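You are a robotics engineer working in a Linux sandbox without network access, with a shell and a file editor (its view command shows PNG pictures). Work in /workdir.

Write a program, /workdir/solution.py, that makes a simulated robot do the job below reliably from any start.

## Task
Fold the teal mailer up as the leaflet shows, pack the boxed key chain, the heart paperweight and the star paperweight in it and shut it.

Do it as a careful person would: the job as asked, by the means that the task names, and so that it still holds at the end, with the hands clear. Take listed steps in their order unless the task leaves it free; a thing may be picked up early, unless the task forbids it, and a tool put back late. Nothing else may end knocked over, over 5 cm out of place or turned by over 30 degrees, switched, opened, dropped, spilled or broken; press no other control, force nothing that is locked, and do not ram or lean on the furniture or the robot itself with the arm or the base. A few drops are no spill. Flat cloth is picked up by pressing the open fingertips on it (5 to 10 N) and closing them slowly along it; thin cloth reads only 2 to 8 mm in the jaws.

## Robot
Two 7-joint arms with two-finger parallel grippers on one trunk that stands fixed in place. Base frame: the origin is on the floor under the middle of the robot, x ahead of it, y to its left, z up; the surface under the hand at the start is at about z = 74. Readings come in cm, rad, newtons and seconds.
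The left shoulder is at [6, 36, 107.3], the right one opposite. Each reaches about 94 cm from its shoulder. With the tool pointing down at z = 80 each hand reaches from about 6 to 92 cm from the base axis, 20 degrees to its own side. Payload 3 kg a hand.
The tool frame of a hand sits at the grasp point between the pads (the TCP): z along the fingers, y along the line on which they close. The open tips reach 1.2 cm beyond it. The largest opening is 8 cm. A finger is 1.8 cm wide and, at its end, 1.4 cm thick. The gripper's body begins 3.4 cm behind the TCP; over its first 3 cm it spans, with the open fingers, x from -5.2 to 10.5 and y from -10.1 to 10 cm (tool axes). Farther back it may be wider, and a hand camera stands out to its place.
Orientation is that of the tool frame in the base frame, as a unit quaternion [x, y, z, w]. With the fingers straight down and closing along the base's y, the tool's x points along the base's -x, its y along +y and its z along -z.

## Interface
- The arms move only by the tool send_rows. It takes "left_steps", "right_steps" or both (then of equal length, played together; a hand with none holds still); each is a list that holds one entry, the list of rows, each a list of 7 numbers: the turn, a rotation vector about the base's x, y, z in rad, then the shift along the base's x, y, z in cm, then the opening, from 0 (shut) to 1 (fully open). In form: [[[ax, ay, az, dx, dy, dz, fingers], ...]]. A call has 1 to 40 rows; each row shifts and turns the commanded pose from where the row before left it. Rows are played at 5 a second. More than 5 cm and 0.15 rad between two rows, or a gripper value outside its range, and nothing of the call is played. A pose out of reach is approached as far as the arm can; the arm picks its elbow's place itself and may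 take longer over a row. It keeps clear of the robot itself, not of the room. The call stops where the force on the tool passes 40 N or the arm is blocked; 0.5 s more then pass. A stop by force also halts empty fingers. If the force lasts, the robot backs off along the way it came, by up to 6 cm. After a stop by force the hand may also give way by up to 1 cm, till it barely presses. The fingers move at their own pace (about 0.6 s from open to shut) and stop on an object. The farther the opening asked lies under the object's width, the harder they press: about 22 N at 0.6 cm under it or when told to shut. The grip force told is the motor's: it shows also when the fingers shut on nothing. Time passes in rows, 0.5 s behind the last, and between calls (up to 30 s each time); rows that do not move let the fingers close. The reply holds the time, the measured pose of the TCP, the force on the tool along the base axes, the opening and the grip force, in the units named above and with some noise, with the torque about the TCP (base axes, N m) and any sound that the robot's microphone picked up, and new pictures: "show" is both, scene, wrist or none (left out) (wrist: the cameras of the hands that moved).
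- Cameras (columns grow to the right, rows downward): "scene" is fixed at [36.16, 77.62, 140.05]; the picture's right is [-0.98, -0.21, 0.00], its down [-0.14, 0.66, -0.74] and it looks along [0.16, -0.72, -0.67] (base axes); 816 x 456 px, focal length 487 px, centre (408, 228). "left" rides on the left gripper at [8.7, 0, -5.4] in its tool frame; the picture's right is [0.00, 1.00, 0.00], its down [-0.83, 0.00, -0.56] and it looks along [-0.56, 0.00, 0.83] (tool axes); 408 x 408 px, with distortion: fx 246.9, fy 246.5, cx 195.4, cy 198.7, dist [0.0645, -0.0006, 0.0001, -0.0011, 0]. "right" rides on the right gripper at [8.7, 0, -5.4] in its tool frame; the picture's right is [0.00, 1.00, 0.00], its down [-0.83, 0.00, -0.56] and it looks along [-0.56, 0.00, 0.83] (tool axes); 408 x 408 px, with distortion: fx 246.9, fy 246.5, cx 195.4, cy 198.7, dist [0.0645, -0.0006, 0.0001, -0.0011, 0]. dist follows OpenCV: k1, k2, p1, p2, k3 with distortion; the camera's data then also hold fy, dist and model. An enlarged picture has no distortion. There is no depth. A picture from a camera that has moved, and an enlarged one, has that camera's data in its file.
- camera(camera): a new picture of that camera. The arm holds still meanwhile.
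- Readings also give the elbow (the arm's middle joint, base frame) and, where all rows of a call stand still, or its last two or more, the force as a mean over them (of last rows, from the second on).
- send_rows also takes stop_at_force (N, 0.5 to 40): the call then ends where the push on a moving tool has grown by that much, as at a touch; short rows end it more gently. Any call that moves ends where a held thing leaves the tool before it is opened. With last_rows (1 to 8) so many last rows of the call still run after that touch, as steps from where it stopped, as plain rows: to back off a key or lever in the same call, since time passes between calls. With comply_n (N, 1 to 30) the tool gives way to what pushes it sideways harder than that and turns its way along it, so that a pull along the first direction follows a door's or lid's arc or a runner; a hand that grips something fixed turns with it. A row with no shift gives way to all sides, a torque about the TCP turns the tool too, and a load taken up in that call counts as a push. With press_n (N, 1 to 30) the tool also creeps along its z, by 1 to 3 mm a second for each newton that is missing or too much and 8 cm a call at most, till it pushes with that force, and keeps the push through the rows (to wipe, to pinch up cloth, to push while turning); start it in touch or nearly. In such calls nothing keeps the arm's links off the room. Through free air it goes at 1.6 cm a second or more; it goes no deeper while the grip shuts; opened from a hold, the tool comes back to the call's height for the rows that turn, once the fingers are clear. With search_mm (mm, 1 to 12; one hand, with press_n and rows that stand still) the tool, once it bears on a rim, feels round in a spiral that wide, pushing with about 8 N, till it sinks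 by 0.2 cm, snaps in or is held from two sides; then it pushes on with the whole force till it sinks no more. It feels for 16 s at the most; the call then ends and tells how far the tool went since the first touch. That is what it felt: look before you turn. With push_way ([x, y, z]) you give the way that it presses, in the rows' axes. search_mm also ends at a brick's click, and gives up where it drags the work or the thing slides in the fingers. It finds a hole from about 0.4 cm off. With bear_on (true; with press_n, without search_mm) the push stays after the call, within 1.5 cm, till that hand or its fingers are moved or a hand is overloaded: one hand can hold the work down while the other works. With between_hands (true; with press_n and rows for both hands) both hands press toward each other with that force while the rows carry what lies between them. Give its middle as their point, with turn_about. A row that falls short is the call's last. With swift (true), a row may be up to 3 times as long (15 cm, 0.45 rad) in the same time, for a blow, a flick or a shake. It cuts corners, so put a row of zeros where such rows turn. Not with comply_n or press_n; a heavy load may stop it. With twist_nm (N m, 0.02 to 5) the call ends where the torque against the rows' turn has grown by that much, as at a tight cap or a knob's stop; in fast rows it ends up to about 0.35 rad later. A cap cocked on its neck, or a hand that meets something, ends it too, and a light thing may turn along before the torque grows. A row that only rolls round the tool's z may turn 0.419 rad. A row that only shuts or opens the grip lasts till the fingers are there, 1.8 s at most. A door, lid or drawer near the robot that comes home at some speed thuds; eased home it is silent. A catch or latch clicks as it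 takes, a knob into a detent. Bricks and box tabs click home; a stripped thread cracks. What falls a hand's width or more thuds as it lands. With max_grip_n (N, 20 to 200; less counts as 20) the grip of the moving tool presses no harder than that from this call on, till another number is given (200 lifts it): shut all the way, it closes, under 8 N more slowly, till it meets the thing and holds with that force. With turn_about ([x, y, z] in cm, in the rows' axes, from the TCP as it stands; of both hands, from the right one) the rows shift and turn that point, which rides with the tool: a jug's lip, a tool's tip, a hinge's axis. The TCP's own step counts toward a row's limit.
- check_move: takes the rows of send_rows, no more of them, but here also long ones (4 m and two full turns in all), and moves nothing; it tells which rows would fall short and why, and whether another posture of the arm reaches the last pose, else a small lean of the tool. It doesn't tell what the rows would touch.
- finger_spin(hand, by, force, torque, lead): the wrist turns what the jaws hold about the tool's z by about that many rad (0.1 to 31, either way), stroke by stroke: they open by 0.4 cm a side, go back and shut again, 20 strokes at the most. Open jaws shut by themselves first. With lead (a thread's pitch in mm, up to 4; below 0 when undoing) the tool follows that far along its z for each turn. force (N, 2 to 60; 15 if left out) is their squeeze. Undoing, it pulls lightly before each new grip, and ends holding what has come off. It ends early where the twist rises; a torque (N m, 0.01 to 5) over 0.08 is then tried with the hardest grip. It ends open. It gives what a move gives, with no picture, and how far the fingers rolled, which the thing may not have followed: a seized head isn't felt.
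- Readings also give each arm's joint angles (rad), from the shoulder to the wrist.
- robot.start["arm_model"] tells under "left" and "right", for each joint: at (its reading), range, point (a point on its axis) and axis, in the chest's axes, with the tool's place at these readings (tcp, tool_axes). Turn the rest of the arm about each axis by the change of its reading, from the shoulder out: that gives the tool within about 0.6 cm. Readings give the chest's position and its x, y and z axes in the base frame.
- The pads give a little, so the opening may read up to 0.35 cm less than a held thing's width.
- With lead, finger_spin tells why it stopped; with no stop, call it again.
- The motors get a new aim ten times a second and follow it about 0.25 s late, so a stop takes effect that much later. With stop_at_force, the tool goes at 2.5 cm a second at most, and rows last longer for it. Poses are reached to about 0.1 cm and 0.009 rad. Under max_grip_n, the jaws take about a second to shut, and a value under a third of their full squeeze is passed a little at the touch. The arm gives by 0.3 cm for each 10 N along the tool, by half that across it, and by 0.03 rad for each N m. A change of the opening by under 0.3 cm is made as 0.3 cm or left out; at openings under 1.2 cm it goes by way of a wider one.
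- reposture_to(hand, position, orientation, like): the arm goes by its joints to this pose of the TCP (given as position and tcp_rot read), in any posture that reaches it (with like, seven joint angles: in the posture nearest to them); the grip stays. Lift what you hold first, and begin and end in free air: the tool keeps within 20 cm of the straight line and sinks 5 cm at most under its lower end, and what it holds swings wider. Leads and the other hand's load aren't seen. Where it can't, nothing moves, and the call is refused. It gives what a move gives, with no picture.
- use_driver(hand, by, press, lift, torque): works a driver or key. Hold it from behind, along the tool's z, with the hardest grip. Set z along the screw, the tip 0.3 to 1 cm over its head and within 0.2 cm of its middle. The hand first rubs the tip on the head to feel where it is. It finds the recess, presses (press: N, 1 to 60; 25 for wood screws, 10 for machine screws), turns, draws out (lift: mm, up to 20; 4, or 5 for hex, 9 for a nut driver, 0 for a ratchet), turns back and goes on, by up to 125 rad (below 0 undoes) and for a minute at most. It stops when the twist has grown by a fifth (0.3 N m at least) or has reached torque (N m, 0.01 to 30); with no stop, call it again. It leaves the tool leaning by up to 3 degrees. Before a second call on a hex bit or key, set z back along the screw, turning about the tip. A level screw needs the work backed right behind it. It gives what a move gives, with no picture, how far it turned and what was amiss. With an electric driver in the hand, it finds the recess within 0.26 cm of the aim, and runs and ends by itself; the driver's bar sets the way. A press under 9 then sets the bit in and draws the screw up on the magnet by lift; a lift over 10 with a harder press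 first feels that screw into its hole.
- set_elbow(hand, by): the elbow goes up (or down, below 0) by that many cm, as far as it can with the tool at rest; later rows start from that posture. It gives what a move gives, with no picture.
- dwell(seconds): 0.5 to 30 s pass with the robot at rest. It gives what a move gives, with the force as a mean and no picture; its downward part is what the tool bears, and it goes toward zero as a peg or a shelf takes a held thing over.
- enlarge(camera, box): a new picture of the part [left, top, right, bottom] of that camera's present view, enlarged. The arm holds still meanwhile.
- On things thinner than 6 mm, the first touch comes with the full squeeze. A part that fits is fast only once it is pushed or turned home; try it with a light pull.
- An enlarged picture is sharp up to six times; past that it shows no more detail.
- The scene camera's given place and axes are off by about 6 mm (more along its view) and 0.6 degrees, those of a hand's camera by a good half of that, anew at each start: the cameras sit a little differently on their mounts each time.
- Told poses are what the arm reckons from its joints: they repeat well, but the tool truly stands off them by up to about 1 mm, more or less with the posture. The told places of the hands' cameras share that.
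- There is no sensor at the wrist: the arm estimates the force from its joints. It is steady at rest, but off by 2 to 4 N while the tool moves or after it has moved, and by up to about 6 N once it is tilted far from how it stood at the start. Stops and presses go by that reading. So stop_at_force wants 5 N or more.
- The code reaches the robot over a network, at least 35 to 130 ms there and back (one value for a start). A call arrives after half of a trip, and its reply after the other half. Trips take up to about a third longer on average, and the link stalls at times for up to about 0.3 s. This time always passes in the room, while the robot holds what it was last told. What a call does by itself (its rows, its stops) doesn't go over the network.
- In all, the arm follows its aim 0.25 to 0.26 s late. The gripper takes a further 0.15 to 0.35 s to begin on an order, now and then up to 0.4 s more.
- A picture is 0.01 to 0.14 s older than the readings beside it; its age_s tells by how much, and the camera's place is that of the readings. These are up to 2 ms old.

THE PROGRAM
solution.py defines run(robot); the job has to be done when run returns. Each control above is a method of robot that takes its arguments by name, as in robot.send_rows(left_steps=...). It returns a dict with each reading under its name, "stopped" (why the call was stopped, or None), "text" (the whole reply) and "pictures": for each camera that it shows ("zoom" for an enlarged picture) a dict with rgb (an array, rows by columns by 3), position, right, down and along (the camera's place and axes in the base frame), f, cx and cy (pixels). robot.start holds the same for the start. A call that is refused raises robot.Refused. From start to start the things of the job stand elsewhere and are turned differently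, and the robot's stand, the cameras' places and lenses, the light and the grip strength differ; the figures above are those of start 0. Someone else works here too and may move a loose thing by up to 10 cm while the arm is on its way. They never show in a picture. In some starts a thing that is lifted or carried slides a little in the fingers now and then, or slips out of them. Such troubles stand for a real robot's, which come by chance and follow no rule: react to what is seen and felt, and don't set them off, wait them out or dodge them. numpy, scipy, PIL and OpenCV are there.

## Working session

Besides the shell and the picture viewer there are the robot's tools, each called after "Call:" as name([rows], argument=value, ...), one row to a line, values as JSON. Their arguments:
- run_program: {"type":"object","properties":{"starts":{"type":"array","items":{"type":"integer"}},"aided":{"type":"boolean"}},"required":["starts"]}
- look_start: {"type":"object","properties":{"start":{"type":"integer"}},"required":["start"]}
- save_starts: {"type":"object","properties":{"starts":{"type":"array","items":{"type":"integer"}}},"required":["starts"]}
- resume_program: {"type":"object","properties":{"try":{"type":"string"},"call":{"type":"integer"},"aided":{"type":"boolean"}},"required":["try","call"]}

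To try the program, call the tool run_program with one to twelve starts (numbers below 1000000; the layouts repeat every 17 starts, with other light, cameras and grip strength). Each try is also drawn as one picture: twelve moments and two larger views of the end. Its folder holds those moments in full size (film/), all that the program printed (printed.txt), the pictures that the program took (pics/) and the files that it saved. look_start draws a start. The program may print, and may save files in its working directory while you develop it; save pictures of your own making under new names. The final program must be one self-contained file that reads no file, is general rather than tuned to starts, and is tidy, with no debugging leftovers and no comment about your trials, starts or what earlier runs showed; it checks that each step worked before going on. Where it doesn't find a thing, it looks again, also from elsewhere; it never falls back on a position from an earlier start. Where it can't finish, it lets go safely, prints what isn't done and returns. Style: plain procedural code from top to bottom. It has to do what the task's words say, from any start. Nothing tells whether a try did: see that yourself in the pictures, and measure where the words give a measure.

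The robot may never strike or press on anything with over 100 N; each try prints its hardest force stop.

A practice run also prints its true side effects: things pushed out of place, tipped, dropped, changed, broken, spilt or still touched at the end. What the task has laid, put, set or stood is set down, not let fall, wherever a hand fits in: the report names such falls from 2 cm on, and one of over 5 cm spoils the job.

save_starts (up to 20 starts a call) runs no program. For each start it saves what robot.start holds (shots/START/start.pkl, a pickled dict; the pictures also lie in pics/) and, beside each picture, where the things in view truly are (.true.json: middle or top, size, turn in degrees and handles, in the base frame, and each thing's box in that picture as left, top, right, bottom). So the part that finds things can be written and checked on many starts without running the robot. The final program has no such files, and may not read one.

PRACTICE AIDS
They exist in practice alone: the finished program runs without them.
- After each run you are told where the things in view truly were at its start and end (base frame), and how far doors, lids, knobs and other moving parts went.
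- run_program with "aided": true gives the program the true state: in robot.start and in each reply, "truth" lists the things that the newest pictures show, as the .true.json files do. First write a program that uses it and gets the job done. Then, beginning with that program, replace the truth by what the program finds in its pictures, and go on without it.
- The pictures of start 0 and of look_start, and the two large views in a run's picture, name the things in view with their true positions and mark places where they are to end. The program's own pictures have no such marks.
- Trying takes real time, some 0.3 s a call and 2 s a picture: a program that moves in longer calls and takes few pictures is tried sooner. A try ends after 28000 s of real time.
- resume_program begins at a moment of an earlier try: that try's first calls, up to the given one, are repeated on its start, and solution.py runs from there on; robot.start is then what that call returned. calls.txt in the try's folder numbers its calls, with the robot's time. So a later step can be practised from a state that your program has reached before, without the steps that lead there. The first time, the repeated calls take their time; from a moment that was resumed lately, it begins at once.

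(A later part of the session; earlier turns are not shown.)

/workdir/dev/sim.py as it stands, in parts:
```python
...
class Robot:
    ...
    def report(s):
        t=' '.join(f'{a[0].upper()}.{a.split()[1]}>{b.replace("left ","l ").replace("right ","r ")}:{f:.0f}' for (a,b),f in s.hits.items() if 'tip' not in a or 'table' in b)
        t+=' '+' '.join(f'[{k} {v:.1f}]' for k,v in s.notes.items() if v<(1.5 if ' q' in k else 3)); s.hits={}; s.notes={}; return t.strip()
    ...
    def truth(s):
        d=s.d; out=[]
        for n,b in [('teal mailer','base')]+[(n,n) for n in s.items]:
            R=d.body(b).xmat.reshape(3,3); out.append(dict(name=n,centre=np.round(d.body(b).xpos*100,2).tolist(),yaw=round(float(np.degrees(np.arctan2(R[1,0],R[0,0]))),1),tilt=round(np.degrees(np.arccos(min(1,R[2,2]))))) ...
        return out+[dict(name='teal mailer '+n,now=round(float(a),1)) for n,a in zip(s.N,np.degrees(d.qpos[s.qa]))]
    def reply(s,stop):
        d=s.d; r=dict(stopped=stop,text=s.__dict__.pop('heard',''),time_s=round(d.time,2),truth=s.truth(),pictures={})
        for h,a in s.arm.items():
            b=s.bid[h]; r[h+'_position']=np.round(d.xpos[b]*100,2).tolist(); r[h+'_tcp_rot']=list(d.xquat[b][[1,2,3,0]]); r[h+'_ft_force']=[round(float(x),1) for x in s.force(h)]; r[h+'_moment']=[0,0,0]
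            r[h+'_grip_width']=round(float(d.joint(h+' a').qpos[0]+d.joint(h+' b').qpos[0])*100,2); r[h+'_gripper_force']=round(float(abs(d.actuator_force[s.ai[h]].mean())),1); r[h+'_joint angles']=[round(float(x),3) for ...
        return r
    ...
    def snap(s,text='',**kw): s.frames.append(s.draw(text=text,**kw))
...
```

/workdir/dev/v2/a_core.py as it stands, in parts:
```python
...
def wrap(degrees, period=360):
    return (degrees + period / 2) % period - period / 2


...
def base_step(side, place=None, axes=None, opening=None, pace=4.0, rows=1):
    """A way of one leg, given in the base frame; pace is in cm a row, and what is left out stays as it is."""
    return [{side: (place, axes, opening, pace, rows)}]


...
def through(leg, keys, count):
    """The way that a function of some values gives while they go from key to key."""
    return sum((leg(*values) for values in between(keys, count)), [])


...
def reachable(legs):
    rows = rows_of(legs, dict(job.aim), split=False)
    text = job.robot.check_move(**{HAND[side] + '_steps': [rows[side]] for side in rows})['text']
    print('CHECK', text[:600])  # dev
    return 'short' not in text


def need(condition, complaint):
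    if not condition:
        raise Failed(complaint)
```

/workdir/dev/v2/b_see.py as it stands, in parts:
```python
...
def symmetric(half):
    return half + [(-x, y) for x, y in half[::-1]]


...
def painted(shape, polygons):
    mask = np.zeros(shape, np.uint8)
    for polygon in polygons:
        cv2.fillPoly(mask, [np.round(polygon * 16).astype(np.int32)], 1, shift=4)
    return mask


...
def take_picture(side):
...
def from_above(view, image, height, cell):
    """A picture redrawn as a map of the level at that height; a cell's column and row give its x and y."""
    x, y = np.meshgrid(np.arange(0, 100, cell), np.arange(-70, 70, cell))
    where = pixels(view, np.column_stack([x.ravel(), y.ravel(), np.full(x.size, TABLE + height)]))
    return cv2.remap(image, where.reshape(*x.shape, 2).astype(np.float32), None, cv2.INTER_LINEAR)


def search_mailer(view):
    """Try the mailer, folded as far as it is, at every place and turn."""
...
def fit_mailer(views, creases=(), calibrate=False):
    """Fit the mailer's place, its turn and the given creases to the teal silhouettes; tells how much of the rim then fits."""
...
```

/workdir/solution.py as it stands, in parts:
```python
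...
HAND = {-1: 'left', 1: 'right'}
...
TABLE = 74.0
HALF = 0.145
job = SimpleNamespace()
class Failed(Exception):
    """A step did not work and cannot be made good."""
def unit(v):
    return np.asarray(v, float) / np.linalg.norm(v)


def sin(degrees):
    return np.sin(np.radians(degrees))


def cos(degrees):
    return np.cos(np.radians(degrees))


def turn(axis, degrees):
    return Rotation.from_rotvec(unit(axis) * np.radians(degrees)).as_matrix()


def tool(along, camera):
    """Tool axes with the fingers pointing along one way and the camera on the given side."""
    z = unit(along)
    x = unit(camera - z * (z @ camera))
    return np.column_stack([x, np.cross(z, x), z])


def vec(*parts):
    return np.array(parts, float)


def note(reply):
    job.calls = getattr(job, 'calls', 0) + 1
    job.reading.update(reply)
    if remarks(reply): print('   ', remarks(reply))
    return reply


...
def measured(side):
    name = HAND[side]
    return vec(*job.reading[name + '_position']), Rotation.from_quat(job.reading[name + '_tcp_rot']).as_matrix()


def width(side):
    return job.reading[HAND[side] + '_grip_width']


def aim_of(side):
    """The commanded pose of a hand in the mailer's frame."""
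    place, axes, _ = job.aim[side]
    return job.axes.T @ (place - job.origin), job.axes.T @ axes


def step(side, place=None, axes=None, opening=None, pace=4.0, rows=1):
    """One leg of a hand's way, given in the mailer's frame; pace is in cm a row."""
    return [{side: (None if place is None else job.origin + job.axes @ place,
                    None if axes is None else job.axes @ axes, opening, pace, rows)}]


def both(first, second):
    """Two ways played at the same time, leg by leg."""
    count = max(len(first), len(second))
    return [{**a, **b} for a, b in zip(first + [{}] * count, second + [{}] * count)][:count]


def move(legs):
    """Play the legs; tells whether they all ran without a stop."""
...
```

```bash
cd /workdir/dev/v2 && cat > c_look.py <<'E'


def survey():
    """Find the flat blank and, from several views of it, how the hands' cameras sit on their mounts."""
    def aside(side):
        return base_step(side, vec(40, 3 - side * 40, TABLE + 38), tool(-Z, -X), 8)

    move(both(base_step(LEFT, vec(38, 14, TABLE + 44), tool(-Z, -X), 8), aside(RIGHT)))
    views = [take_picture(LEFT)]
    need(search_mailer(views[0]) > 0.3 and fit_mailer(views) > 0.3, 'the blank was not found')
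    middle = job.origin + turn(Z, job.yaw) @ (9 * Y)
    for side, bearing in ((LEFT, 100), (LEFT, 250), (RIGHT, 180), (RIGHT, 265)):
        way = vec(cos(bearing), sin(bearing), 0)
        move((aside(LEFT) if side != views[-1].side else []) + base_step(side, middle + way * 11 + Z * 32, tool(-Z, way)))
        views.append(take_picture(side))
    need(fit_mailer(views, calibrate=True) > 0.85, 'the views of the blank do not agree')
    job.blank_place = vec(np.clip(middle[0] - 9, 41, WORK_PLACE[0]), *WORK_PLACE[1:])
    job.parking_x = np.clip(middle[0] - 10, 44, 50)
    tell('survey', 0)


def hover(side):
    return step(side, vec(side * 18, -3, 17), turn(Y, side * 15) @ tool(-Z, -Y))


def lookout(side, out=15):
    toward = unit(vec(-side * out, 26, 0))
    return step(side, vec(side * out, -2, 27), tool(0.27 * toward - Z, -toward), 8)


def measure(side, *creases, held=False):
    """Take a picture and fit the mailer to it. A held mailer can only have slid along the wall that is pinched."""
    origin, yaw = job.origin, job.yaw
    view = take_picture(side)
    quality = fit_mailer([view], creases)
    seen(quality, creases)  # dev
    need(quality > 0.5, 'the mailer is not as expected')
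    if held:
        shift = turn(Z, -yaw) @ (job.origin - origin)
        need(abs(shift[1]) < 1.5 and abs(job.yaw - yaw) < 6, 'the mailer has slipped in the hand that holds it')
        job.origin, job.yaw = origin + turn(Z, yaw) @ X * shift[0], yaw
    return view


def look(side, *creases, held=True):
    move(lookout(side))
    return measure(side, *creases, held=held)


# ---------------------------------------------------------------- the things to pack

def star():
    return [(radius * sin(36 * k), radius * cos(36 * k)) for k, radius in enumerate([2.5, 1.3] * 5)]


# the outline about its middle, with the jaws along y; the turn after which that grip repeats; the width in the jaws
THINGS = {'boxed key chain': (symmetric([(4, -2.6), (4, 2.6)]), 180, 5.2),
          'heart paperweight': (symmetric([(0.1, -2.45), (1.2, -1.55), (2, -0.45), (2.3, 0.65), (2, 1.55), (1.3, 1.95), (0.6, 1.85), (0.1, 1.3)]), 180, 4.4),
          'star paperweight': (star(), 36, 4.5)}
THING_HEIGHT, CELL = 1.6, 0.2


def find_things(view):
    """The things in a picture, with middle and turn, and a map of all that is not bare table. All three are bluer than wood."""
    red, green, blue = np.moveaxis(np.log(view.rgb + 8), -1, 0)
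    blueness, redness = blue - 0.77 * green - 0.23 * red, red - green
    clear = (view.seen > 0) & (view.off_edge > 1.5)
    warmest = np.percentile(blueness[clear], 25)
    wood = clear & (np.abs(blueness - warmest) < 0.06)
    odd = (blueness - np.median(blueness[wood]) > 0.085) & clear
    odd, wood_map, redness = (from_above(view, image.astype(np.float32), THING_HEIGHT / 2, CELL)
                              for image in (odd, wood, redness - np.median(redness[wood])))
    odd = cv2.morphologyEx((odd > 0.5).astype(np.uint8), cv2.MORPH_OPEN, np.ones((3, 3)))
    found = {}
    for contour in cv2.findContours(odd, cv2.RETR_EXTERNAL, cv2.CHAIN_APPROX_NONE)[0]:
        moments = cv2.moments(contour)
        area = moments['m00'] * CELL ** 2
        if not 6 < area < 70:
            continue
        column, row = moments['m10'] / moments['m00'], moments['m01'] / moments['m00']
        middle = vec(column * CELL, row * CELL - 70, TABLE)
        name = list(THINGS)[0 if area > 29 else 1 if cv2.getRectSubPix(redness, (7, 7), (column, row)).mean() > -0.12 else 2]
        blob = painted((71, 71), [contour[:, 0] - (column - 35, row - 35)])
        slant = (middle - view.eye)[:2] / (view.eye[2] - TABLE) * THING_HEIGHT
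        for yaw in range(0, 360, 3):
            top = np.array(THINGS[name][0]) @ turn(Z, yaw)[:2, :2].T
            shape = painted((71, 71), [(top + slant * level) / CELL + 35 for level in np.linspace(-0.5, 0.5, 5)])
            match = (shape & blob).sum() / (shape | blob).sum()
            if match > found.get(name, (0.7,))[0]:
                found[name] = match, middle, yaw
    things_seen(found)  # dev
    return {name: pose for name, (_, *pose) in found.items()}, wood_map


def over_things(place, height):
    """The right hand's camera over a place of the table."""
    return base_step(RIGHT, vec(max(place[0] - 2, 40), place[1], TABLE + height), tool(-Z, -X), 8)


def seek(name):
    """Look for a thing where it was last seen, then over the whole right half of the table."""
    last = [(job.things[name][0], 20)] if name in job.things else []
    for place, height in last + [(vec(44, -22), 36), (vec(50, -45), 30), (vec(58, -12), 30), (vec(40, -2), 34)]:
        move(over_things(place, height))
        found, _ = find_things(take_picture(RIGHT))
        job.things.update(found)
        if name in found:
            return
    raise Failed('the %s was not found' % name)


def pick(name):
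    """Go over the thing until a last look from close by agrees with the hand's place, and grip it."""
    _, period, size = THINGS[name]
    seek(name)
    for _ in range(4):
        middle, yaw = job.things[name]
        axes = turn(Z, wrap(yaw, period)) @ tool(-Z, -X)
        move(base_step(RIGHT, middle + Z * 9, axes, 8))
        found, _ = find_things(take_picture(RIGHT))
        job.things.update(found)
        if name not in found:
            seek(name)
        elif np.linalg.norm(found[name][0] - middle) < 1.5:
            break
    else:
        raise Failed('the %s does not stay in place' % name)
    middle = found[name][0]
    move(base_step(RIGHT, middle + Z * 3.6, opening=size + 2.4, pace=2))
    move(base_step(RIGHT, middle + Z * 1.7, pace=0.5), stop_at_force=12)
    move(base_step(RIGHT, opening=size - 2, rows=5)); tell('gripped', 0)
    need(size - 1.4 < width(RIGHT) < size + 0.6, 'the %s is not in the jaws' % name)


def park(name):
    """Carry a thing, low over the table, to a free spot out of the way of the folding."""
    pick(name)
    others = [middle for other, (middle, _) in job.things.items() if other != name]
    spots = [vec(job.parking_x + x, y, TABLE) for x in (0, 10) for y in (-36, -46, -56)]
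    spot = next(spot for spot in spots if all(np.linalg.norm(spot - other) > 9 for other in others))
    move(base_step(RIGHT, job.aim[RIGHT][0] + Z * 2.5, pace=1.5) + base_step(RIGHT, spot + Z * 4.2, tool(-Z, -X))
         + base_step(RIGHT, spot + Z * 1.75, pace=0.8))
    job.things[name] = spot, 0
    move(base_step(RIGHT, opening=width(RIGHT) + 2, rows=4) + base_step(RIGHT, spot + Z * 9))


def clear_table():
    for name in THINGS:
        if name not in job.things:
            seek(name)
    for name in sorted(THINGS, key=lambda name: job.things[name][0][1]):
        if job.things[name][0][1] > -34:
            park(name)
    move(over_things(vec(46, -36), 30)); tell('cleared', 0)
E
cat > d_walls.py <<'E'


# ---------------------------------------------------------------- turning the blank

def lid_frame(wall, lid):
    """A point on the lid's crease and the lid's axes: across it, along it and its inner normal."""
    return vec(0, 6.15 + 7.29 * cos(wall), HALF + 7.29 * sin(wall)), turn(X, wall + lid)


def wing_pinch(grip, wall, lid, wing):
    """The pose of a pinch on a wing's tip; a grip names the hand, the wing's side and the end that the camera is on."""
    origin, axes = lid_frame(wall, lid)
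    out = axes @ vec(grip.side * cos(wing), 0, sin(wing))
    return origin + axes @ vec(grip.side * 8.68, 7.2, 0) + out * 6.07, tool(-out, axes[:, 1] * grip.camera)


def over_wing(grip):
    return step(grip.hand, vec(grip.side * 12, 18 + grip.camera * -2, 17), tool(-Z, Y * grip.camera), 8)


def prise_wing(grip):
    """Squeeze the wing against a fingertip that stands on the lid, and tilt the hand: the crease takes a set."""
    hand, out = grip.hand, grip.side * X
    gap, axis = 5.77, np.cross(out, Z)
    axes = turn(axis, -1.6) @ tool(-Z, Y * grip.camera)
    touch = vec(0, 20.6, HALF + 1.185) + out * (14.85 - gap / 2)
    pressed = touch - Z * 0.65
    move(step(hand, touch + Z * 3, axes, gap + 1.4) + step(hand, touch + Z * 0.7, pace=1.5) + step(hand, touch, pace=0.25, rows=4))
    move(step(hand, opening=gap, rows=2))
    move(step(hand, pressed, pace=0.3))
    move(step(hand, opening=gap - 0.42, rows=2))
    pivot = pressed - turn(axis, -1.6) @ (out * (width(hand) / 2 + 1.4) + Z * 1.2)

    def tilted(angle, lift=0):
        place = pivot + turn(axis, angle) @ (pressed - pivot) + Z * (lift - 0.15 * min(1, angle / 10))
        return step(hand, place, turn(axis, angle) @ axes, pace=0.3 if lift else 4)

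    move(through(tilted, [[0], [35]], 12) + step(hand, rows=3) + tilted(35, 0.85))
    move(step(hand, opening=gap + 1.5, rows=3) + step(hand, aim_of(hand)[0] + Z * 4, pace=1.5))


def hook_wing(grip):
    """Slip a finger under the raised wing and pinch it."""
    hand, out, angle = grip.hand, grip.side * X, job.angle['wing', grip.side]
    edge = vec(grip.side * 8.68, 20.6, 0) + 6.37 * (out * cos(angle) + Z * sin(angle))
    place, axes = wing_pinch(grip, 0, 0, 57)
    along, under = -axes[:, 2], out * sin(57) - Z * cos(57)
    depth = min(1.5, (edge[2] - 0.2 - 1.4 * cos(57)) / sin(57))
    ready = edge + along * (1.2 - depth) - under * 1.35
    move(step(hand, ready + out * 3 + Z * 4, axes, 3) + step(hand, ready + out * 1.5, pace=1.5) + step(hand, ready, pace=0.8, rows=3))
    move(step(hand, ready - under * 0.6, opening=0, rows=4) + step(hand, place, pace=0.7) + step(hand, *wing_pinch(grip, 0, 0, 65)))
    job.angle['wing', grip.side] = 65; tell('hook')
    need(width(hand) > 0.12, 'the wing is not in the jaws')


def dragged(hand, place, axes, origin):
    """The way of a hand that pinches the mailer and brings it to that origin, turning it about the blank's middle."""
    start, goal = job.origin + turn(Z, job.yaw) @ (9 * Y), origin + turn(Z, WORK_YAW) @ (9 * Y)
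    change = wrap(WORK_YAW - job.yaw)

    def leg(part):
        frame = turn(Z, job.yaw + change * part)
        return base_step(hand, start + (goal - start) * part + frame @ (place - 9 * Y), frame @ axes, pace=2.5)

    return through(leg, [[0], [1]], 2 + int(abs(change) / 8))


def drag(hand, origin):
    move(dragged(hand, *aim_of(hand), origin))
    job.origin, job.yaw = origin, WORK_YAW


def stand_by(side):
    return base_step(side, vec(46, 6 - side * 36, TABLE + 30), tool(-Z, -X))


def choose_grip():
    """The first wing grip that an arm can take and carry to the blank's place; the left hand on the left wing if it can."""
    for hand, side, camera in ((LEFT, LEFT, FRONT), (RIGHT, RIGHT, FRONT), (LEFT, RIGHT, FRONT), (LEFT, LEFT, BACK), (RIGHT, RIGHT, BACK)):
        grip = SimpleNamespace(hand=hand, side=side, camera=camera)
        place, axes = wing_pinch(grip, 0, 0, 53)
        way = (over_wing(grip) + step(hand, vec(side * 12, 20.6, 1.5)) + step(hand, place + vec(side * 5, 0, -2), axes)
               + step(hand, place, axes) + dragged(hand, *wing_pinch(grip, 0, 0, 65), job.blank_place))
        if reachable(way):
            return grip
    raise Failed('no wing can be reached')


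def turn_blank():
    """Bring the blank square before the robot, the lid pointing away; the left hand ends up holding the left wing."""
    move(both(stand_by(LEFT), stand_by(RIGHT)))
    while True:
        grip = choose_grip(); print(grip)  # dev-tail
        wing = 'wing', grip.side
        for attempt in range(5):
            move(over_wing(grip))
            measure(grip.hand, wing)
            if job.angle[wing] > 18:
                break
            prise_wing(grip); tell('prise')
            job.angle[wing] = job.angle[wing] / 2 + 14
        need(job.angle[wing] > 12, 'the wing does not stay raised')
        hook_wing(grip)
        drag(grip.hand, job.blank_place); tell('drag')
        if (grip.hand, grip.side, grip.camera) == (LEFT, LEFT, FRONT):
            break
        place, axes = wing_pinch(grip, 0, 0, 45)
        move(step(grip.hand, place, axes) + step(grip.hand, opening=4, rows=3) + step(grip.hand, place - axes[:, 2] * 7) + stand_by(grip.hand))
        job.angle[wing] = 33
    look(RIGHT, ('wing', LEFT), ('wing', RIGHT), held=False)
    return grip


# ---------------------------------------------------------------- the front and back wall

def crease_front():
    """The hand on the wing lifts the blank, so that the other one can take the front wall and fold it far over."""
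    def pinch(angle):
        out = vec(0, -cos(angle), sin(angle))
        return vec(-2.8, -6.15, HALF) + out * 6.5, tool(-out - X * 0.25 * (angle - 52) / 70, X)

    def press(angle, lean=0):
        edge = vec(-2.8, -6.15, HALF) + turn(X, -angle) @ vec(0, -5.5, -HALF)
        return step(RIGHT, edge + turn(X, -lean) @ vec(0, 1.5, 1.38), turn(X, -lean) @ tool(-Z - X * 0.25, X), 3, pace=1)

    place, axes = aim_of(LEFT)
    along, under = vec(0, -cos(52), sin(52)), vec(0, -sin(52), -cos(52))
    ready = vec(-2.8, -13.5, 3.6) - along - under * 1.9
    move(both(step(LEFT, place + Z * 3.4, turn(X, -5) @ axes, pace=1), step(RIGHT, ready + vec(0, -3.5, 5), pinch(52)[1], 4)))
    move(step(RIGHT, ready - Y * 3, pace=2) + step(RIGHT, ready, pace=1) + step(LEFT, place, axes, pace=1)); tell('lowered')
    move(step(RIGHT, ready - under * 0.5 + Y * 0.7, opening=0, rows=4) + step(RIGHT, *pinch(52), pace=0.7)); tell('pinched')
    need(width(RIGHT) > 0.12, 'the front wall is not in the jaws')
    move(through(lambda angle: step(RIGHT, *pinch(angle)), [[52], [122]], 8))
    move(press(122, 32) + step(RIGHT, rows=2) + through(press, [(122, 32), (140, 0)], 5))
    for angle in (146, 152, 157, 162, 166):
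        move(press(angle))
    move(step(RIGHT, rows=30)); tell('held')
    move(through(press, [[166], [88]], 8) + step(RIGHT, vec(0, -5, 12)))
    job.angle.update({'front': 90, ('front ear', LEFT): -32, ('front ear', RIGHT): -32})


def front_grip(side, wall=87):
    return vec(side * 6.4, -6.15 - 6.3 * cos(wall), 6.5), turn(X, 90 - wall) @ turn(Y, side * 26) @ tool(-Z, side * X)


def hold_front(side, wall):
    """Pinch the front wall near its end and press the mailer on the table."""
    place, axes = front_grip(side, wall)
    move(step(side, place + vec(side * 2, 0, 6), axes, 5) + step(side, place, pace=2) + step(side, opening=0, rows=4)
         + step(side, place - Z * 0.45, pace=0.25))
    job.angle['front'] = wall; tell('holds')
    need(0.12 < width(side) < 0.5, 'the front wall is not in the jaws')


def release_front(side):
    place = aim_of(side)[0] + Z * 0.45
    move(step(side, place, pace=0.25) + step(side, opening=3, rows=4) + step(side, place + vec(side * 1.5, 0, 6)) + hover(side))


def fold_back(grip):
    """Raise the back wall by the wing and bend it well over, so that it stays up."""
    def leg(wall, lid, wing):
        place, axes = wing_pinch(grip, wall, lid, wing)
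        return step(LEFT, place - Z * 0.1, axes, pace=1.8)

    move(through(leg, [(0, 0, 65), (35, 0, 50), (75, -3, 30), (95, -40, 30), (115, -72, 30), (138, -100, 30)], 5) + step(LEFT, rows=15)); tell('138')
    need(width(LEFT) > 0.12, 'the wing has slipped from the jaws')
    move(through(leg, [(138, -100, 30), (110, -76, 30), (80, -45, 33)], 5))
    place, axes = aim_of(LEFT)
    move(step(LEFT, opening=4, rows=3) + step(LEFT, place - axes[:, 2] * 5) + hover(LEFT)); tell('free')
    job.angle.update({'back': 64, 'lid': -47, ('wing', LEFT): 33})


def raise_walls():
    grip = turn_blank()
    crease_front()
    hold_front(RIGHT, 87)
    fold_back(grip)
    look(LEFT, 'back', 'lid', ('wing', LEFT), ('front ear', LEFT), ('back ear', LEFT))
    need(job.angle['back'] > 50, 'the back wall does not stay up')
    if np.linalg.norm(job.origin - WORK_PLACE) > 1.5:
        move(step(RIGHT, aim_of(RIGHT)[0] + Z * 0.55, pace=0.3))
        drag(RIGHT, WORK_PLACE)
        move(step(RIGHT, aim_of(RIGHT)[0] - Z * 0.55, pace=0.3))
        look(LEFT, 'back', 'lid')
E
cat > e_sides.py <<'E'


# ---------------------------------------------------------------- the ears and the side walls

def fold_front_ear(side):
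    """Push the ear round with the shut fingers, far past square, so that it stays in."""
    axes = turn(Y, side * 12) @ tool(-Z, -Y)

    def behind(angle):
        out, normal = vec(side * cos(angle), sin(angle), 0), vec(side * sin(angle), -cos(angle), 0)
        return vec(side * 9.5, -6.15, 5.45) + out * 3.9 + normal * (HALF + np.abs(normal @ axes) @ (0.9, 1.5, 0))

    def push(angle):
        return step(side, behind(angle), axes, pace=2)

    move(hover(side) + step(side, behind(-62) + vec(side * 6, -2, 5), axes, 0) + step(side, behind(-62) - Y * 1.5, pace=2))
    move(through(push, [[-62], [162]], 12) + step(side, rows=12)); tell('ear in')
    move(through(push, [[162], [85]], 4) + step(side, vec(side * 16, -1, 10))); tell('ear free')
    job.angle['front ear', side] = 90


def back_hand(side, x, y, opening, pace=1.5, z=3.8):
    """From the side, with the jaws across the back wall; y is where the front finger's pad is."""
    axes = turn(X, -2.5) @ turn(Y, side * 60) @ tool(-Z, -side * X)
    return step(side, vec(side * x, y + opening / 2 + 0.3, z), axes, opening, pace)


def hold_back(side):
    """Push the back ear round with the front finger and pinch it on the back wall, which then stands square."""
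    move(back_hand(side, 22, 10.5, 0, 4, 9) + back_hand(side, 19, 10.5, 0, 3) + back_hand(side, 15.2, 10.5, 0))
    move(back_hand(side, 15.2, 7, 0) + back_hand(side, 14, 4, 0))
    move(back_hand(side, 12.4, 2.8, 6.5, 0.5) + step(side, rows=2) + back_hand(side, 9.5, 2.8, 6.5, 1))
    move(back_hand(side, 7.9, 3.6, 5.5, 1))
    move(back_hand(side, 7.9, 6, 0, 0.4) + step(side, rows=10) + back_hand(side, 7.9, 6, 0, 0.2, 3.35))
    job.angle.update({'back': 87, 'lid': -52, ('back ear', side): 172}); tell('ear squeezed')
    need(0.4 < width(side) < 0.8, 'the back wall and its ear are not in the jaws')


def release_back(side):
    move(back_hand(side, 7.9, 4, 4, 0.5) + back_hand(side, 12.5, 3, 6, 2) + back_hand(side, 19, 3, 6, 4, 8) + hover(side))
    job.angle['back ear', side] = 104


def side_hand(side, x, z, lean, offset, y=-0.5):
    """Jaws along the box's length, leaning outward; (x, z) is on the fingertips' line, offset cm outward of its middle."""
    tilt = turn(Y, side * lean)
    return vec(side * x, y, z) + tilt @ vec(-side * offset, 0, 1.2), tilt @ tool(-Z, -Y)


def raise_side(side, end):
    """The other hand, on the front or back wall, tips the box, so that a finger gets under the side's end and can swing it up."""
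    other = -side
    place, axes = aim_of(other)

    def tipped(angle):
        edge, tilt = vec(0, -end * 6.3, 0), turn(X, end * angle)
        return step(other, edge + tilt @ (place + Z * 0.5 - edge), tilt @ axes, pace=1.2)

    def under(angle, lean, y=-0.5):
        return side_hand(side, 9.82 + 14.9 * cos(angle) - 2.2 * sin(lean), HALF + 14.9 * sin(angle) - 2.2 * cos(lean), lean, 3.25, y)

    def swing(*pose):
        return step(side, *under(*pose), pace=2.5)

    ready, leaning = under(11, 30, end * 2.7)
    move(step(side, ready + vec(side * 3.5, 0, 6), leaning, 6.5))
    move(both(tipped(0) + tipped(12) + tipped(24), step(side, ready + side * X * 3, pace=2))); tell('lifted')
    move(step(side, ready + side * X * 0.4, pace=1))
    move(step(side, *under(18, 30, end * 2.7), pace=0.6) + both(swing(22, 30, end * 3), tipped(12)) + tipped(0)
         + step(other, place, pace=0.25)); tell('down')
    move(through(swing, [(22, 30, end * 3), (55, 28, -0.5), (95, 0, -0.5)], 6) + step(side, rows=8)); tell('upright')
    last = under(45, 15)[0]
    move(through(swing, [(95, 0), (45, 15)], 4) + step(side, last + Z * 4) + step(side, last + vec(side * 9, 0, 4), opening=3.3)); tell('let go')
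    job.angle['outer', side] = 45


def roll_side(side):
    """Bend the inner wall over with the inner finger while the outer finger backs the outer wall; squeeze and press its tabs home."""
    def bend(x, z, lean):
        return step(side, *side_hand(side, x, z, lean, -3.05), pace=1.2)

    def straddle(z, opening):
        return step(side, *side_hand(side, 9.97, z, 0, max(opening, 0.94) / 2), opening, pace=0.3, rows=3)

    job.heard = 0
    move(bend(21, 9.5, 15) + bend(14, 11.5, 15) + bend(9.5, 11.8, 15))
    move(bend(7.3, 11.3, 17) + bend(6.5, 9.8, 20) + bend(6.5, 7.9, 20)); tell('180')
    move(bend(5.5, 7.6, 20) + bend(5.3, 5.8, 8))
    move(bend(5.3, 3.6, 0)); tell('down')
    move(straddle(3.4, 2) + straddle(3.4, 0.9) + step(side, rows=3)); tell('w 0.9')
    move(straddle(2.3, 0.9)); tell('pressed')
    move(straddle(2.6, 0.9) + step(side, opening=2.5, rows=4) + step(side, vec(side * 9.5, -0.5, 12), pace=2) + hover(side)); tell('off')
    job.angle.update({(name, side): 90 for name in ('outer', 'top', 'inner', 'front ear', 'back ear')})
    look(side, ('outer', side), 'lid', ('wing', side))
    need(job.angle['outer', side] > 82, 'the side wall does not stay up')


def fold_sides():
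    fold_front_ear(LEFT)
    hold_back(LEFT)
    release_front(RIGHT)
    hold_back(RIGHT)
    release_back(LEFT)
    move(back_hand(RIGHT, 7.9, 6, 0, 0.2, 3.1))
    look(LEFT, 'lid', ('front ear', LEFT), ('back ear', LEFT))
    move(hover(LEFT))
    raise_side(LEFT, BACK)
    roll_side(LEFT)
    move(hover(LEFT))
    hold_front(LEFT, 88.5)
    release_back(RIGHT)
    look(RIGHT, 'lid', ('front ear', RIGHT), ('back ear', RIGHT))
    fold_front_ear(RIGHT)
    raise_side(RIGHT, FRONT)
    roll_side(RIGHT)
E
cat > f_lid.py <<'E'


# ---------------------------------------------------------------- the lid

def fold_wing(side):
    """Break the wing's crease with a pinch, then squeeze the wing almost flat on the lid, so that it stays square."""
    origin, axes = lid_frame(88, job.angle['lid'] + 3)
    start = job.angle['wing', side]

    def pinch(angle, away=0, opening=None):
        out = axes @ vec(side * cos(angle), 0, sin(angle))
        back = out * cos(30) + axes[:, 1] * sin(30)
        return step(side, origin + axes @ vec(side * 8.68, 7.2, 0) + out * 5.7 + back * away, tool(-back, -axes[:, 1]), opening, pace=2.5)

    def straddle(x, height, opening, pace=1.2):
        back = side * X * cos(12) + axes[:, 1] * sin(12)
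        return step(side, origin + axes @ vec(side * x, 7.4, height - opening / 2) + back * 1.2, tool(-back, -axes[:, 1]), opening, pace)

    start = max(start, 8)
    move(hover(side) + pinch(start + 35, 7.3, 6) + pinch(start, 5.3) + pinch(start) + pinch(start, opening=0) + step(side, rows=4)); tell('wing pinched')
    need(width(side) > 0.12, 'the wing is not in the jaws')
    move(through(pinch, [[start], [90]], 8) + step(side, rows=6))
    move(through(pinch, [[90], [55]], 3) + pinch(55, opening=3) + step(side, rows=3) + pinch(48, 4.3))
    move(straddle(17, 4.5, 6.5, 3) + straddle(14.5, 3.2, 6.5) + straddle(8, 3.2, 6.5))
    move(straddle(6.5, 3.2, 4, 0.5) + straddle(5.1, 2.4, 2.7, 0.6) + straddle(5.1, 1.15, 1.3, 0.3) + step(side, rows=12)); tell('wing squeezed')
    move(straddle(5.5, 3, 4, 0.5) + straddle(9.5, 3.5, 6) + straddle(15, 4.5, 6, 3) + hover(side)); tell('wing done')
    job.angle['wing', side] = 92
    look(side, 'lid', ('wing', side))
    need(job.angle['wing', side] > 80, 'the wing does not stay square')


def on_tuck(lid, tuck, reach):
    """A point of the tuck's middle line, the way along the tuck and its outer normal."""
    origin, axes = lid_frame(88, lid)
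    along, outer = (turn(X, 88 + lid + tuck) @ way for way in (Y, -Z))
    return origin + axes[:, 1] * 11.96 + along * reach, along, outer


def crease_tuck(side):
    """Pinch the tuck's edge and bend it over; the lid is left leaning back."""
    def hand(lid, tuck, opening=0, reach=5.8, shift=0, off=0):
        place, along, outer = on_tuck(lid, tuck, reach)
        back = turn(X, off) @ along * cos(32) + side * X * sin(32)
        return step(side, place - side * X - turn(X, off) @ outer * shift, tool(-back, -side * X), opening, pace=2)

    lid = job.angle['lid'] + 4
    move(hover(side) + hand(lid + 8, 0, 8, 14, 0, 35) + hand(lid + 3, 0, 8, 9.5, 0, 28) + hand(lid, 0, 8, 5.8, 0, 28))
    move(hand(-40, 0, 8, 5.6, 3.8, 15) + hand(-38, 0, 0, 5.6, 0, 8) + step(side, rows=4)); tell('tuck pinched')
    need(width(side) > 0.12, 'the tuck is not in the jaws')
    move(through(hand, [(-38, 8), (-50, 60), (-80, 122)], 5) + step(side, rows=12)); tell('tuck bent')
    move(through(hand, [(-80, 122), (-55, 68)], 5) + step(side, opening=3, rows=4) + hand(-52, 66, 3, 12)); tell('tuck free')
    job.angle.update({'lid': -55, 'tuck': 64})
    look(side, 'lid', 'tuck')
    need(job.angle['tuck'] > 50, 'the tuck does not stay bent')


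def fold_flaps():
    fold_wing(RIGHT)
    move(hover(RIGHT))
    hold_front(RIGHT, 88.5)
    release_front(LEFT)
    look(LEFT, 'lid', ('wing', LEFT))
    fold_wing(LEFT)
    crease_tuck(LEFT)
    move(lookout(LEFT, 26))
    release_front(RIGHT)


def pack(name, x, y, z):
    """Set a thing down in the box; the hand leans, as it is longer than the box."""
    pick(name)
    axes = turn(Y, -np.sign(x) * 12) @ tool(-Z, -Y)
    move(base_step(RIGHT, job.aim[RIGHT][0] + Z * 2.5, pace=1.5) + step(RIGHT, vec(24, -1, 4.2), tool(-Z, -Y))
         + step(RIGHT, vec(20, -1, 11)) + step(RIGHT, vec(x + 4, y, 11), axes))
    measure(LEFT, 'lid', 'tuck')
    move(step(RIGHT, vec(x, y, 11), axes) + step(RIGHT, vec(x, y, z + 1.5), pace=2))
    move(step(RIGHT, vec(x, y, z), pace=0.5), stop_at_force=15); tell('in')
    need(width(RIGHT) > THINGS[name][2] - 1.4, 'the %s has slipped from the jaws' % name)
    move(step(RIGHT, opening=width(RIGHT) + 1.2, rows=4) + step(RIGHT, vec(x, y, 13), pace=2) + hover(RIGHT)); tell('packed')


def shut():
    """Swing the lid over from the side, straddle the corner of lid and tuck, lead the tuck in and press the lid home."""
    def hand(lid, on_lid, slant, opening, x=6.9, lean=90, pace=2.5):
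        """The back finger is on the lid, on_lid cm from the corner; the jaws' line makes the angle slant with the lid."""
        place, _, outer = on_tuck(lid, 0, -on_lid)
        across, apex = (turn(X, 88 + lid + slant) @ way for way in (Y, -Z))
        place = place + outer * HALF + across * opening / 2 + apex * 0.9 + X * x
        return step(RIGHT, place, turn(Y, lean - 90) @ tool(-X, apex), opening, pace)

    look(RIGHT, 'lid', 'tuck', ('wing', LEFT), ('wing', RIGHT), held=False)
    move(hover(LEFT) + step(LEFT, vec(-18.5, 0, 13.6), turn(Y, -85) @ tool(-Z, X), 7))
    measure(RIGHT, 'lid', 'tuck')
    move(step(LEFT, vec(-10.5, 0, 9.2), turn(Y, -85) @ tool(-Z, X), pace=2) + step(LEFT, vec(-10.5, 0, 8.32), pace=0.2)); tell('holds')
    move(hover(RIGHT) + hand(-20, 3, 112, 0, 22, 50, 4) + hand(-75, 3, 167, 0, 16, 80, 4) + hand(-92, 3, 184, 0, 13, 82) + hand(-92, 3, 184, 0, 6.9, 82))
    move(hand(-70, 3, 162, 0) + through(hand, [(-70, 3, 162, 0), (-25, 2.5, 80, 0), (28, 1.8, 0, 0)], 4)); tell('28')
    move(hand(28, 1.8, 0, 5.1, pace=0.8) + step(RIGHT, rows=3))
    move(through(hand, [(28, 1.8, 0, 5.1), (30, 1.8, 47, 5.1), (42, 4.2, 62, 5.1)], 4)); tell('42')
    move(through(hand, [(42, 4.2, 62, 5.1), (57, 4.3, 62, 5.1), (66, 5.1, 41, 5.1)], 4)); tell('66')
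    move(through(hand, [(66, 5.1, 41, 5.1), (76, 3.6, 16, 5.1), (86, 3.4, 6, 5.1)], 4))
    move(hand(92.5, 3.4, -0.5, 5.1, 6.9, 82, 0.3) + step(RIGHT, rows=25)); tell('pressed')
    for side in (RIGHT, LEFT):
        place = aim_of(side)[0]
        move(step(side, place + Z * 3, pace=1) + step(side, place + vec(side * 9, 0, 6)) + hover(side))
    job.angle.update({'lid': 90, 'tuck': 90}); tell('shut')
    look(RIGHT, 'lid', 'tuck', held=False)
    need(job.angle['lid'] > 85, 'the lid does not stay shut')


def pack_all():
    for name, *place in (('boxed key chain', -3.4, 0, 3.3), ('heart paperweight', 3.5, -2.5, 3.3), ('star paperweight', 3.5, 2.7, 3.6)):
        pack(name, *place)
E
cat > g_run.py <<'E'


def begin(robot):
    job.robot, job.reading, job.heard, job.things = robot, dict(robot.start), 0, {}
    job.aim = {side: (*measured(side), width(side)) for side in HAND}
    job.origin, job.yaw, job.angle = WORK_PLACE, WORK_YAW, dict.fromkeys(PANELS, 0.0)
    job.camera_error = {side: np.zeros(6) for side in HAND}


def run(robot):
    begin(robot)
    try:
        for stage in (survey, clear_table, raise_walls, fold_sides, fold_flaps, pack_all, shut)[:STAGES]:
            stage()
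    except Failed as failure:
        print('not done:', failure); tell('FAILED')
E
cat > z_dev.py <<'E'


import pickle
STAGES = 9
SHORT = {'front wall': 'F', 'back wall': 'B', 'lid': 'lid', 'tuck flap': 'tuck', 'front ear': 'fe', 'back ear': 'be', 'lid wing': 'w', 'outer wall': 'o', 'wall top': 't', 'inner wall': 'i'}
LONG = {'front': 'front wall', 'back': 'back wall', 'lid': 'lid', 'tuck': 'tuck flap', 'front ear': 'front ear', 'back ear': 'back ear', 'wing': 'lid wing', 'outer': 'outer wall', 'top': 'wall top', 'inner': 'inner wall'}
dev = SimpleNamespace(calls=0, truth={}, fresh={}, told={}, views=0)
is_sim = lambda: type(job.robot).__module__ == 'sim'
long_name = lambda n: LONG[n] if isinstance(n, str) else HAND[n[1]] + ' ' + LONG[n[0]]
short_name = lambda n: SHORT.get(n) or n[0] + SHORT[n.split(' ', 1)[1]]


def watch(reply):
    dev.calls += 1
    text = ' / '.join(l[:200] for l in reply.get('text', '').split('\n') if l and 'joints allow' not in l and not l.startswith(('left_', 'right_', 'time_s', 'chest', 'taken', 'truth', 'stops so far')))
    if text: print('   ', text)
    if reply.get('pictures') or is_sim():
        dev.fresh = {t['name'].replace('teal mailer ', ''): t for t in reply.get('truth') or []}
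        dev.truth.update(dev.fresh)


def keep_view(view, picture):
    if is_sim(): return
    dev.views += 1
    state = {k: v for k, v in vars(job).items() if k not in ('robot', 'reading')}
    reading = {k: v for k, v in job.reading.items() if k not in ('pictures', 'arm_model', 'text', 'truth')}
    picture = dict(picture, rgb=cv2.imencode('.png', picture['rgb'])[1])
    pickle.dump((view.side, picture, reading, state, dev.fresh, dev.calls), open('view%02d.pkl' % dev.views, 'wb'))


def offset():
    m = dev.truth.get('teal mailer')
    if not m: return ''
    d = turn(Z, -job.yaw) @ (vec(*m['centre']) - job.origin)
    return 'd %.1f,%.1f,%.1f %.0f/%d' % (*d, wrap(m['yaw'] - job.yaw), m.get('tilt', 0))


def seen(quality, creases):
    true = lambda n: '%.0f' % dev.fresh[long_name(n)]['now'] if long_name(n) in dev.fresh else '?'
    print('  v%d q%.2f' % (dev.views, quality), offset() if 'teal mailer' in dev.fresh else 'at %.1f,%.1f %.1f' % (*job.origin[:2], job.yaw), ' '.join('%s%.0f/%s' % (short_name(long_name(n)), job.angle[n], true(n)) for n in creases))


def things_seen(found):
    def err(n, p, yaw):
        t = dev.fresh.get(n)
        return '%.1f,%.1f %.0f' % (*p[:2], yaw) if not t else 'e%.1f,%.1f %.0f' % (*(p[:2] - t['centre'][:2]), wrap(yaw - t['yaw'] - 90 * (n[0] == 'b'), THINGS[n][1]))
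    print('  v%d' % dev.views, '; '.join('%s %.2f %s' % (n[:3], q, err(n, p, yaw)) for n, (q, p, yaw) in found.items()))


def tell(tag, picture=1, **view):
    if picture and not is_sim() and 'truth' in job.robot.start:
        note(job.robot.camera(camera='scene'))
    now = {short_name(n): t['now'] for n, t in dev.truth.items() if 'now' in t}
    ch = {n: a for n, a in now.items() if abs(a - dev.told.get(n, 0)) > 1.5}
    dev.told.update(ch)
    F = ' '.join('%s %s w%.2f' % (HAND[s][0].upper(), ','.join('%.0f' % f for f in turn(Z, -job.yaw) @ job.reading[HAND[s] + '_ft_force']), width(s)) for s in HAND)
    print('#%d' % dev.calls, '%3.0f %s: %s |' % (job.reading['time_s'], tag, offset()), ' '.join('%s%.0f' % x for x in ch.items()), '|', F, job.robot.report() if is_sim() else '')
    if is_sim() and getattr(job.robot, 'film', False):
        job.robot.snap(tag, **{**job.robot.view, **view})
E
cat > build.sh <<'E'
cd /workdir/dev/v2; cat [a-g]_*.py z_dev.py > /workdir/solution.py; [ -n "$1" ] && echo "$1" >> /workdir/solution.py; python -m py_compile /workdir/solution.py
E
```

```text
(no output)
```

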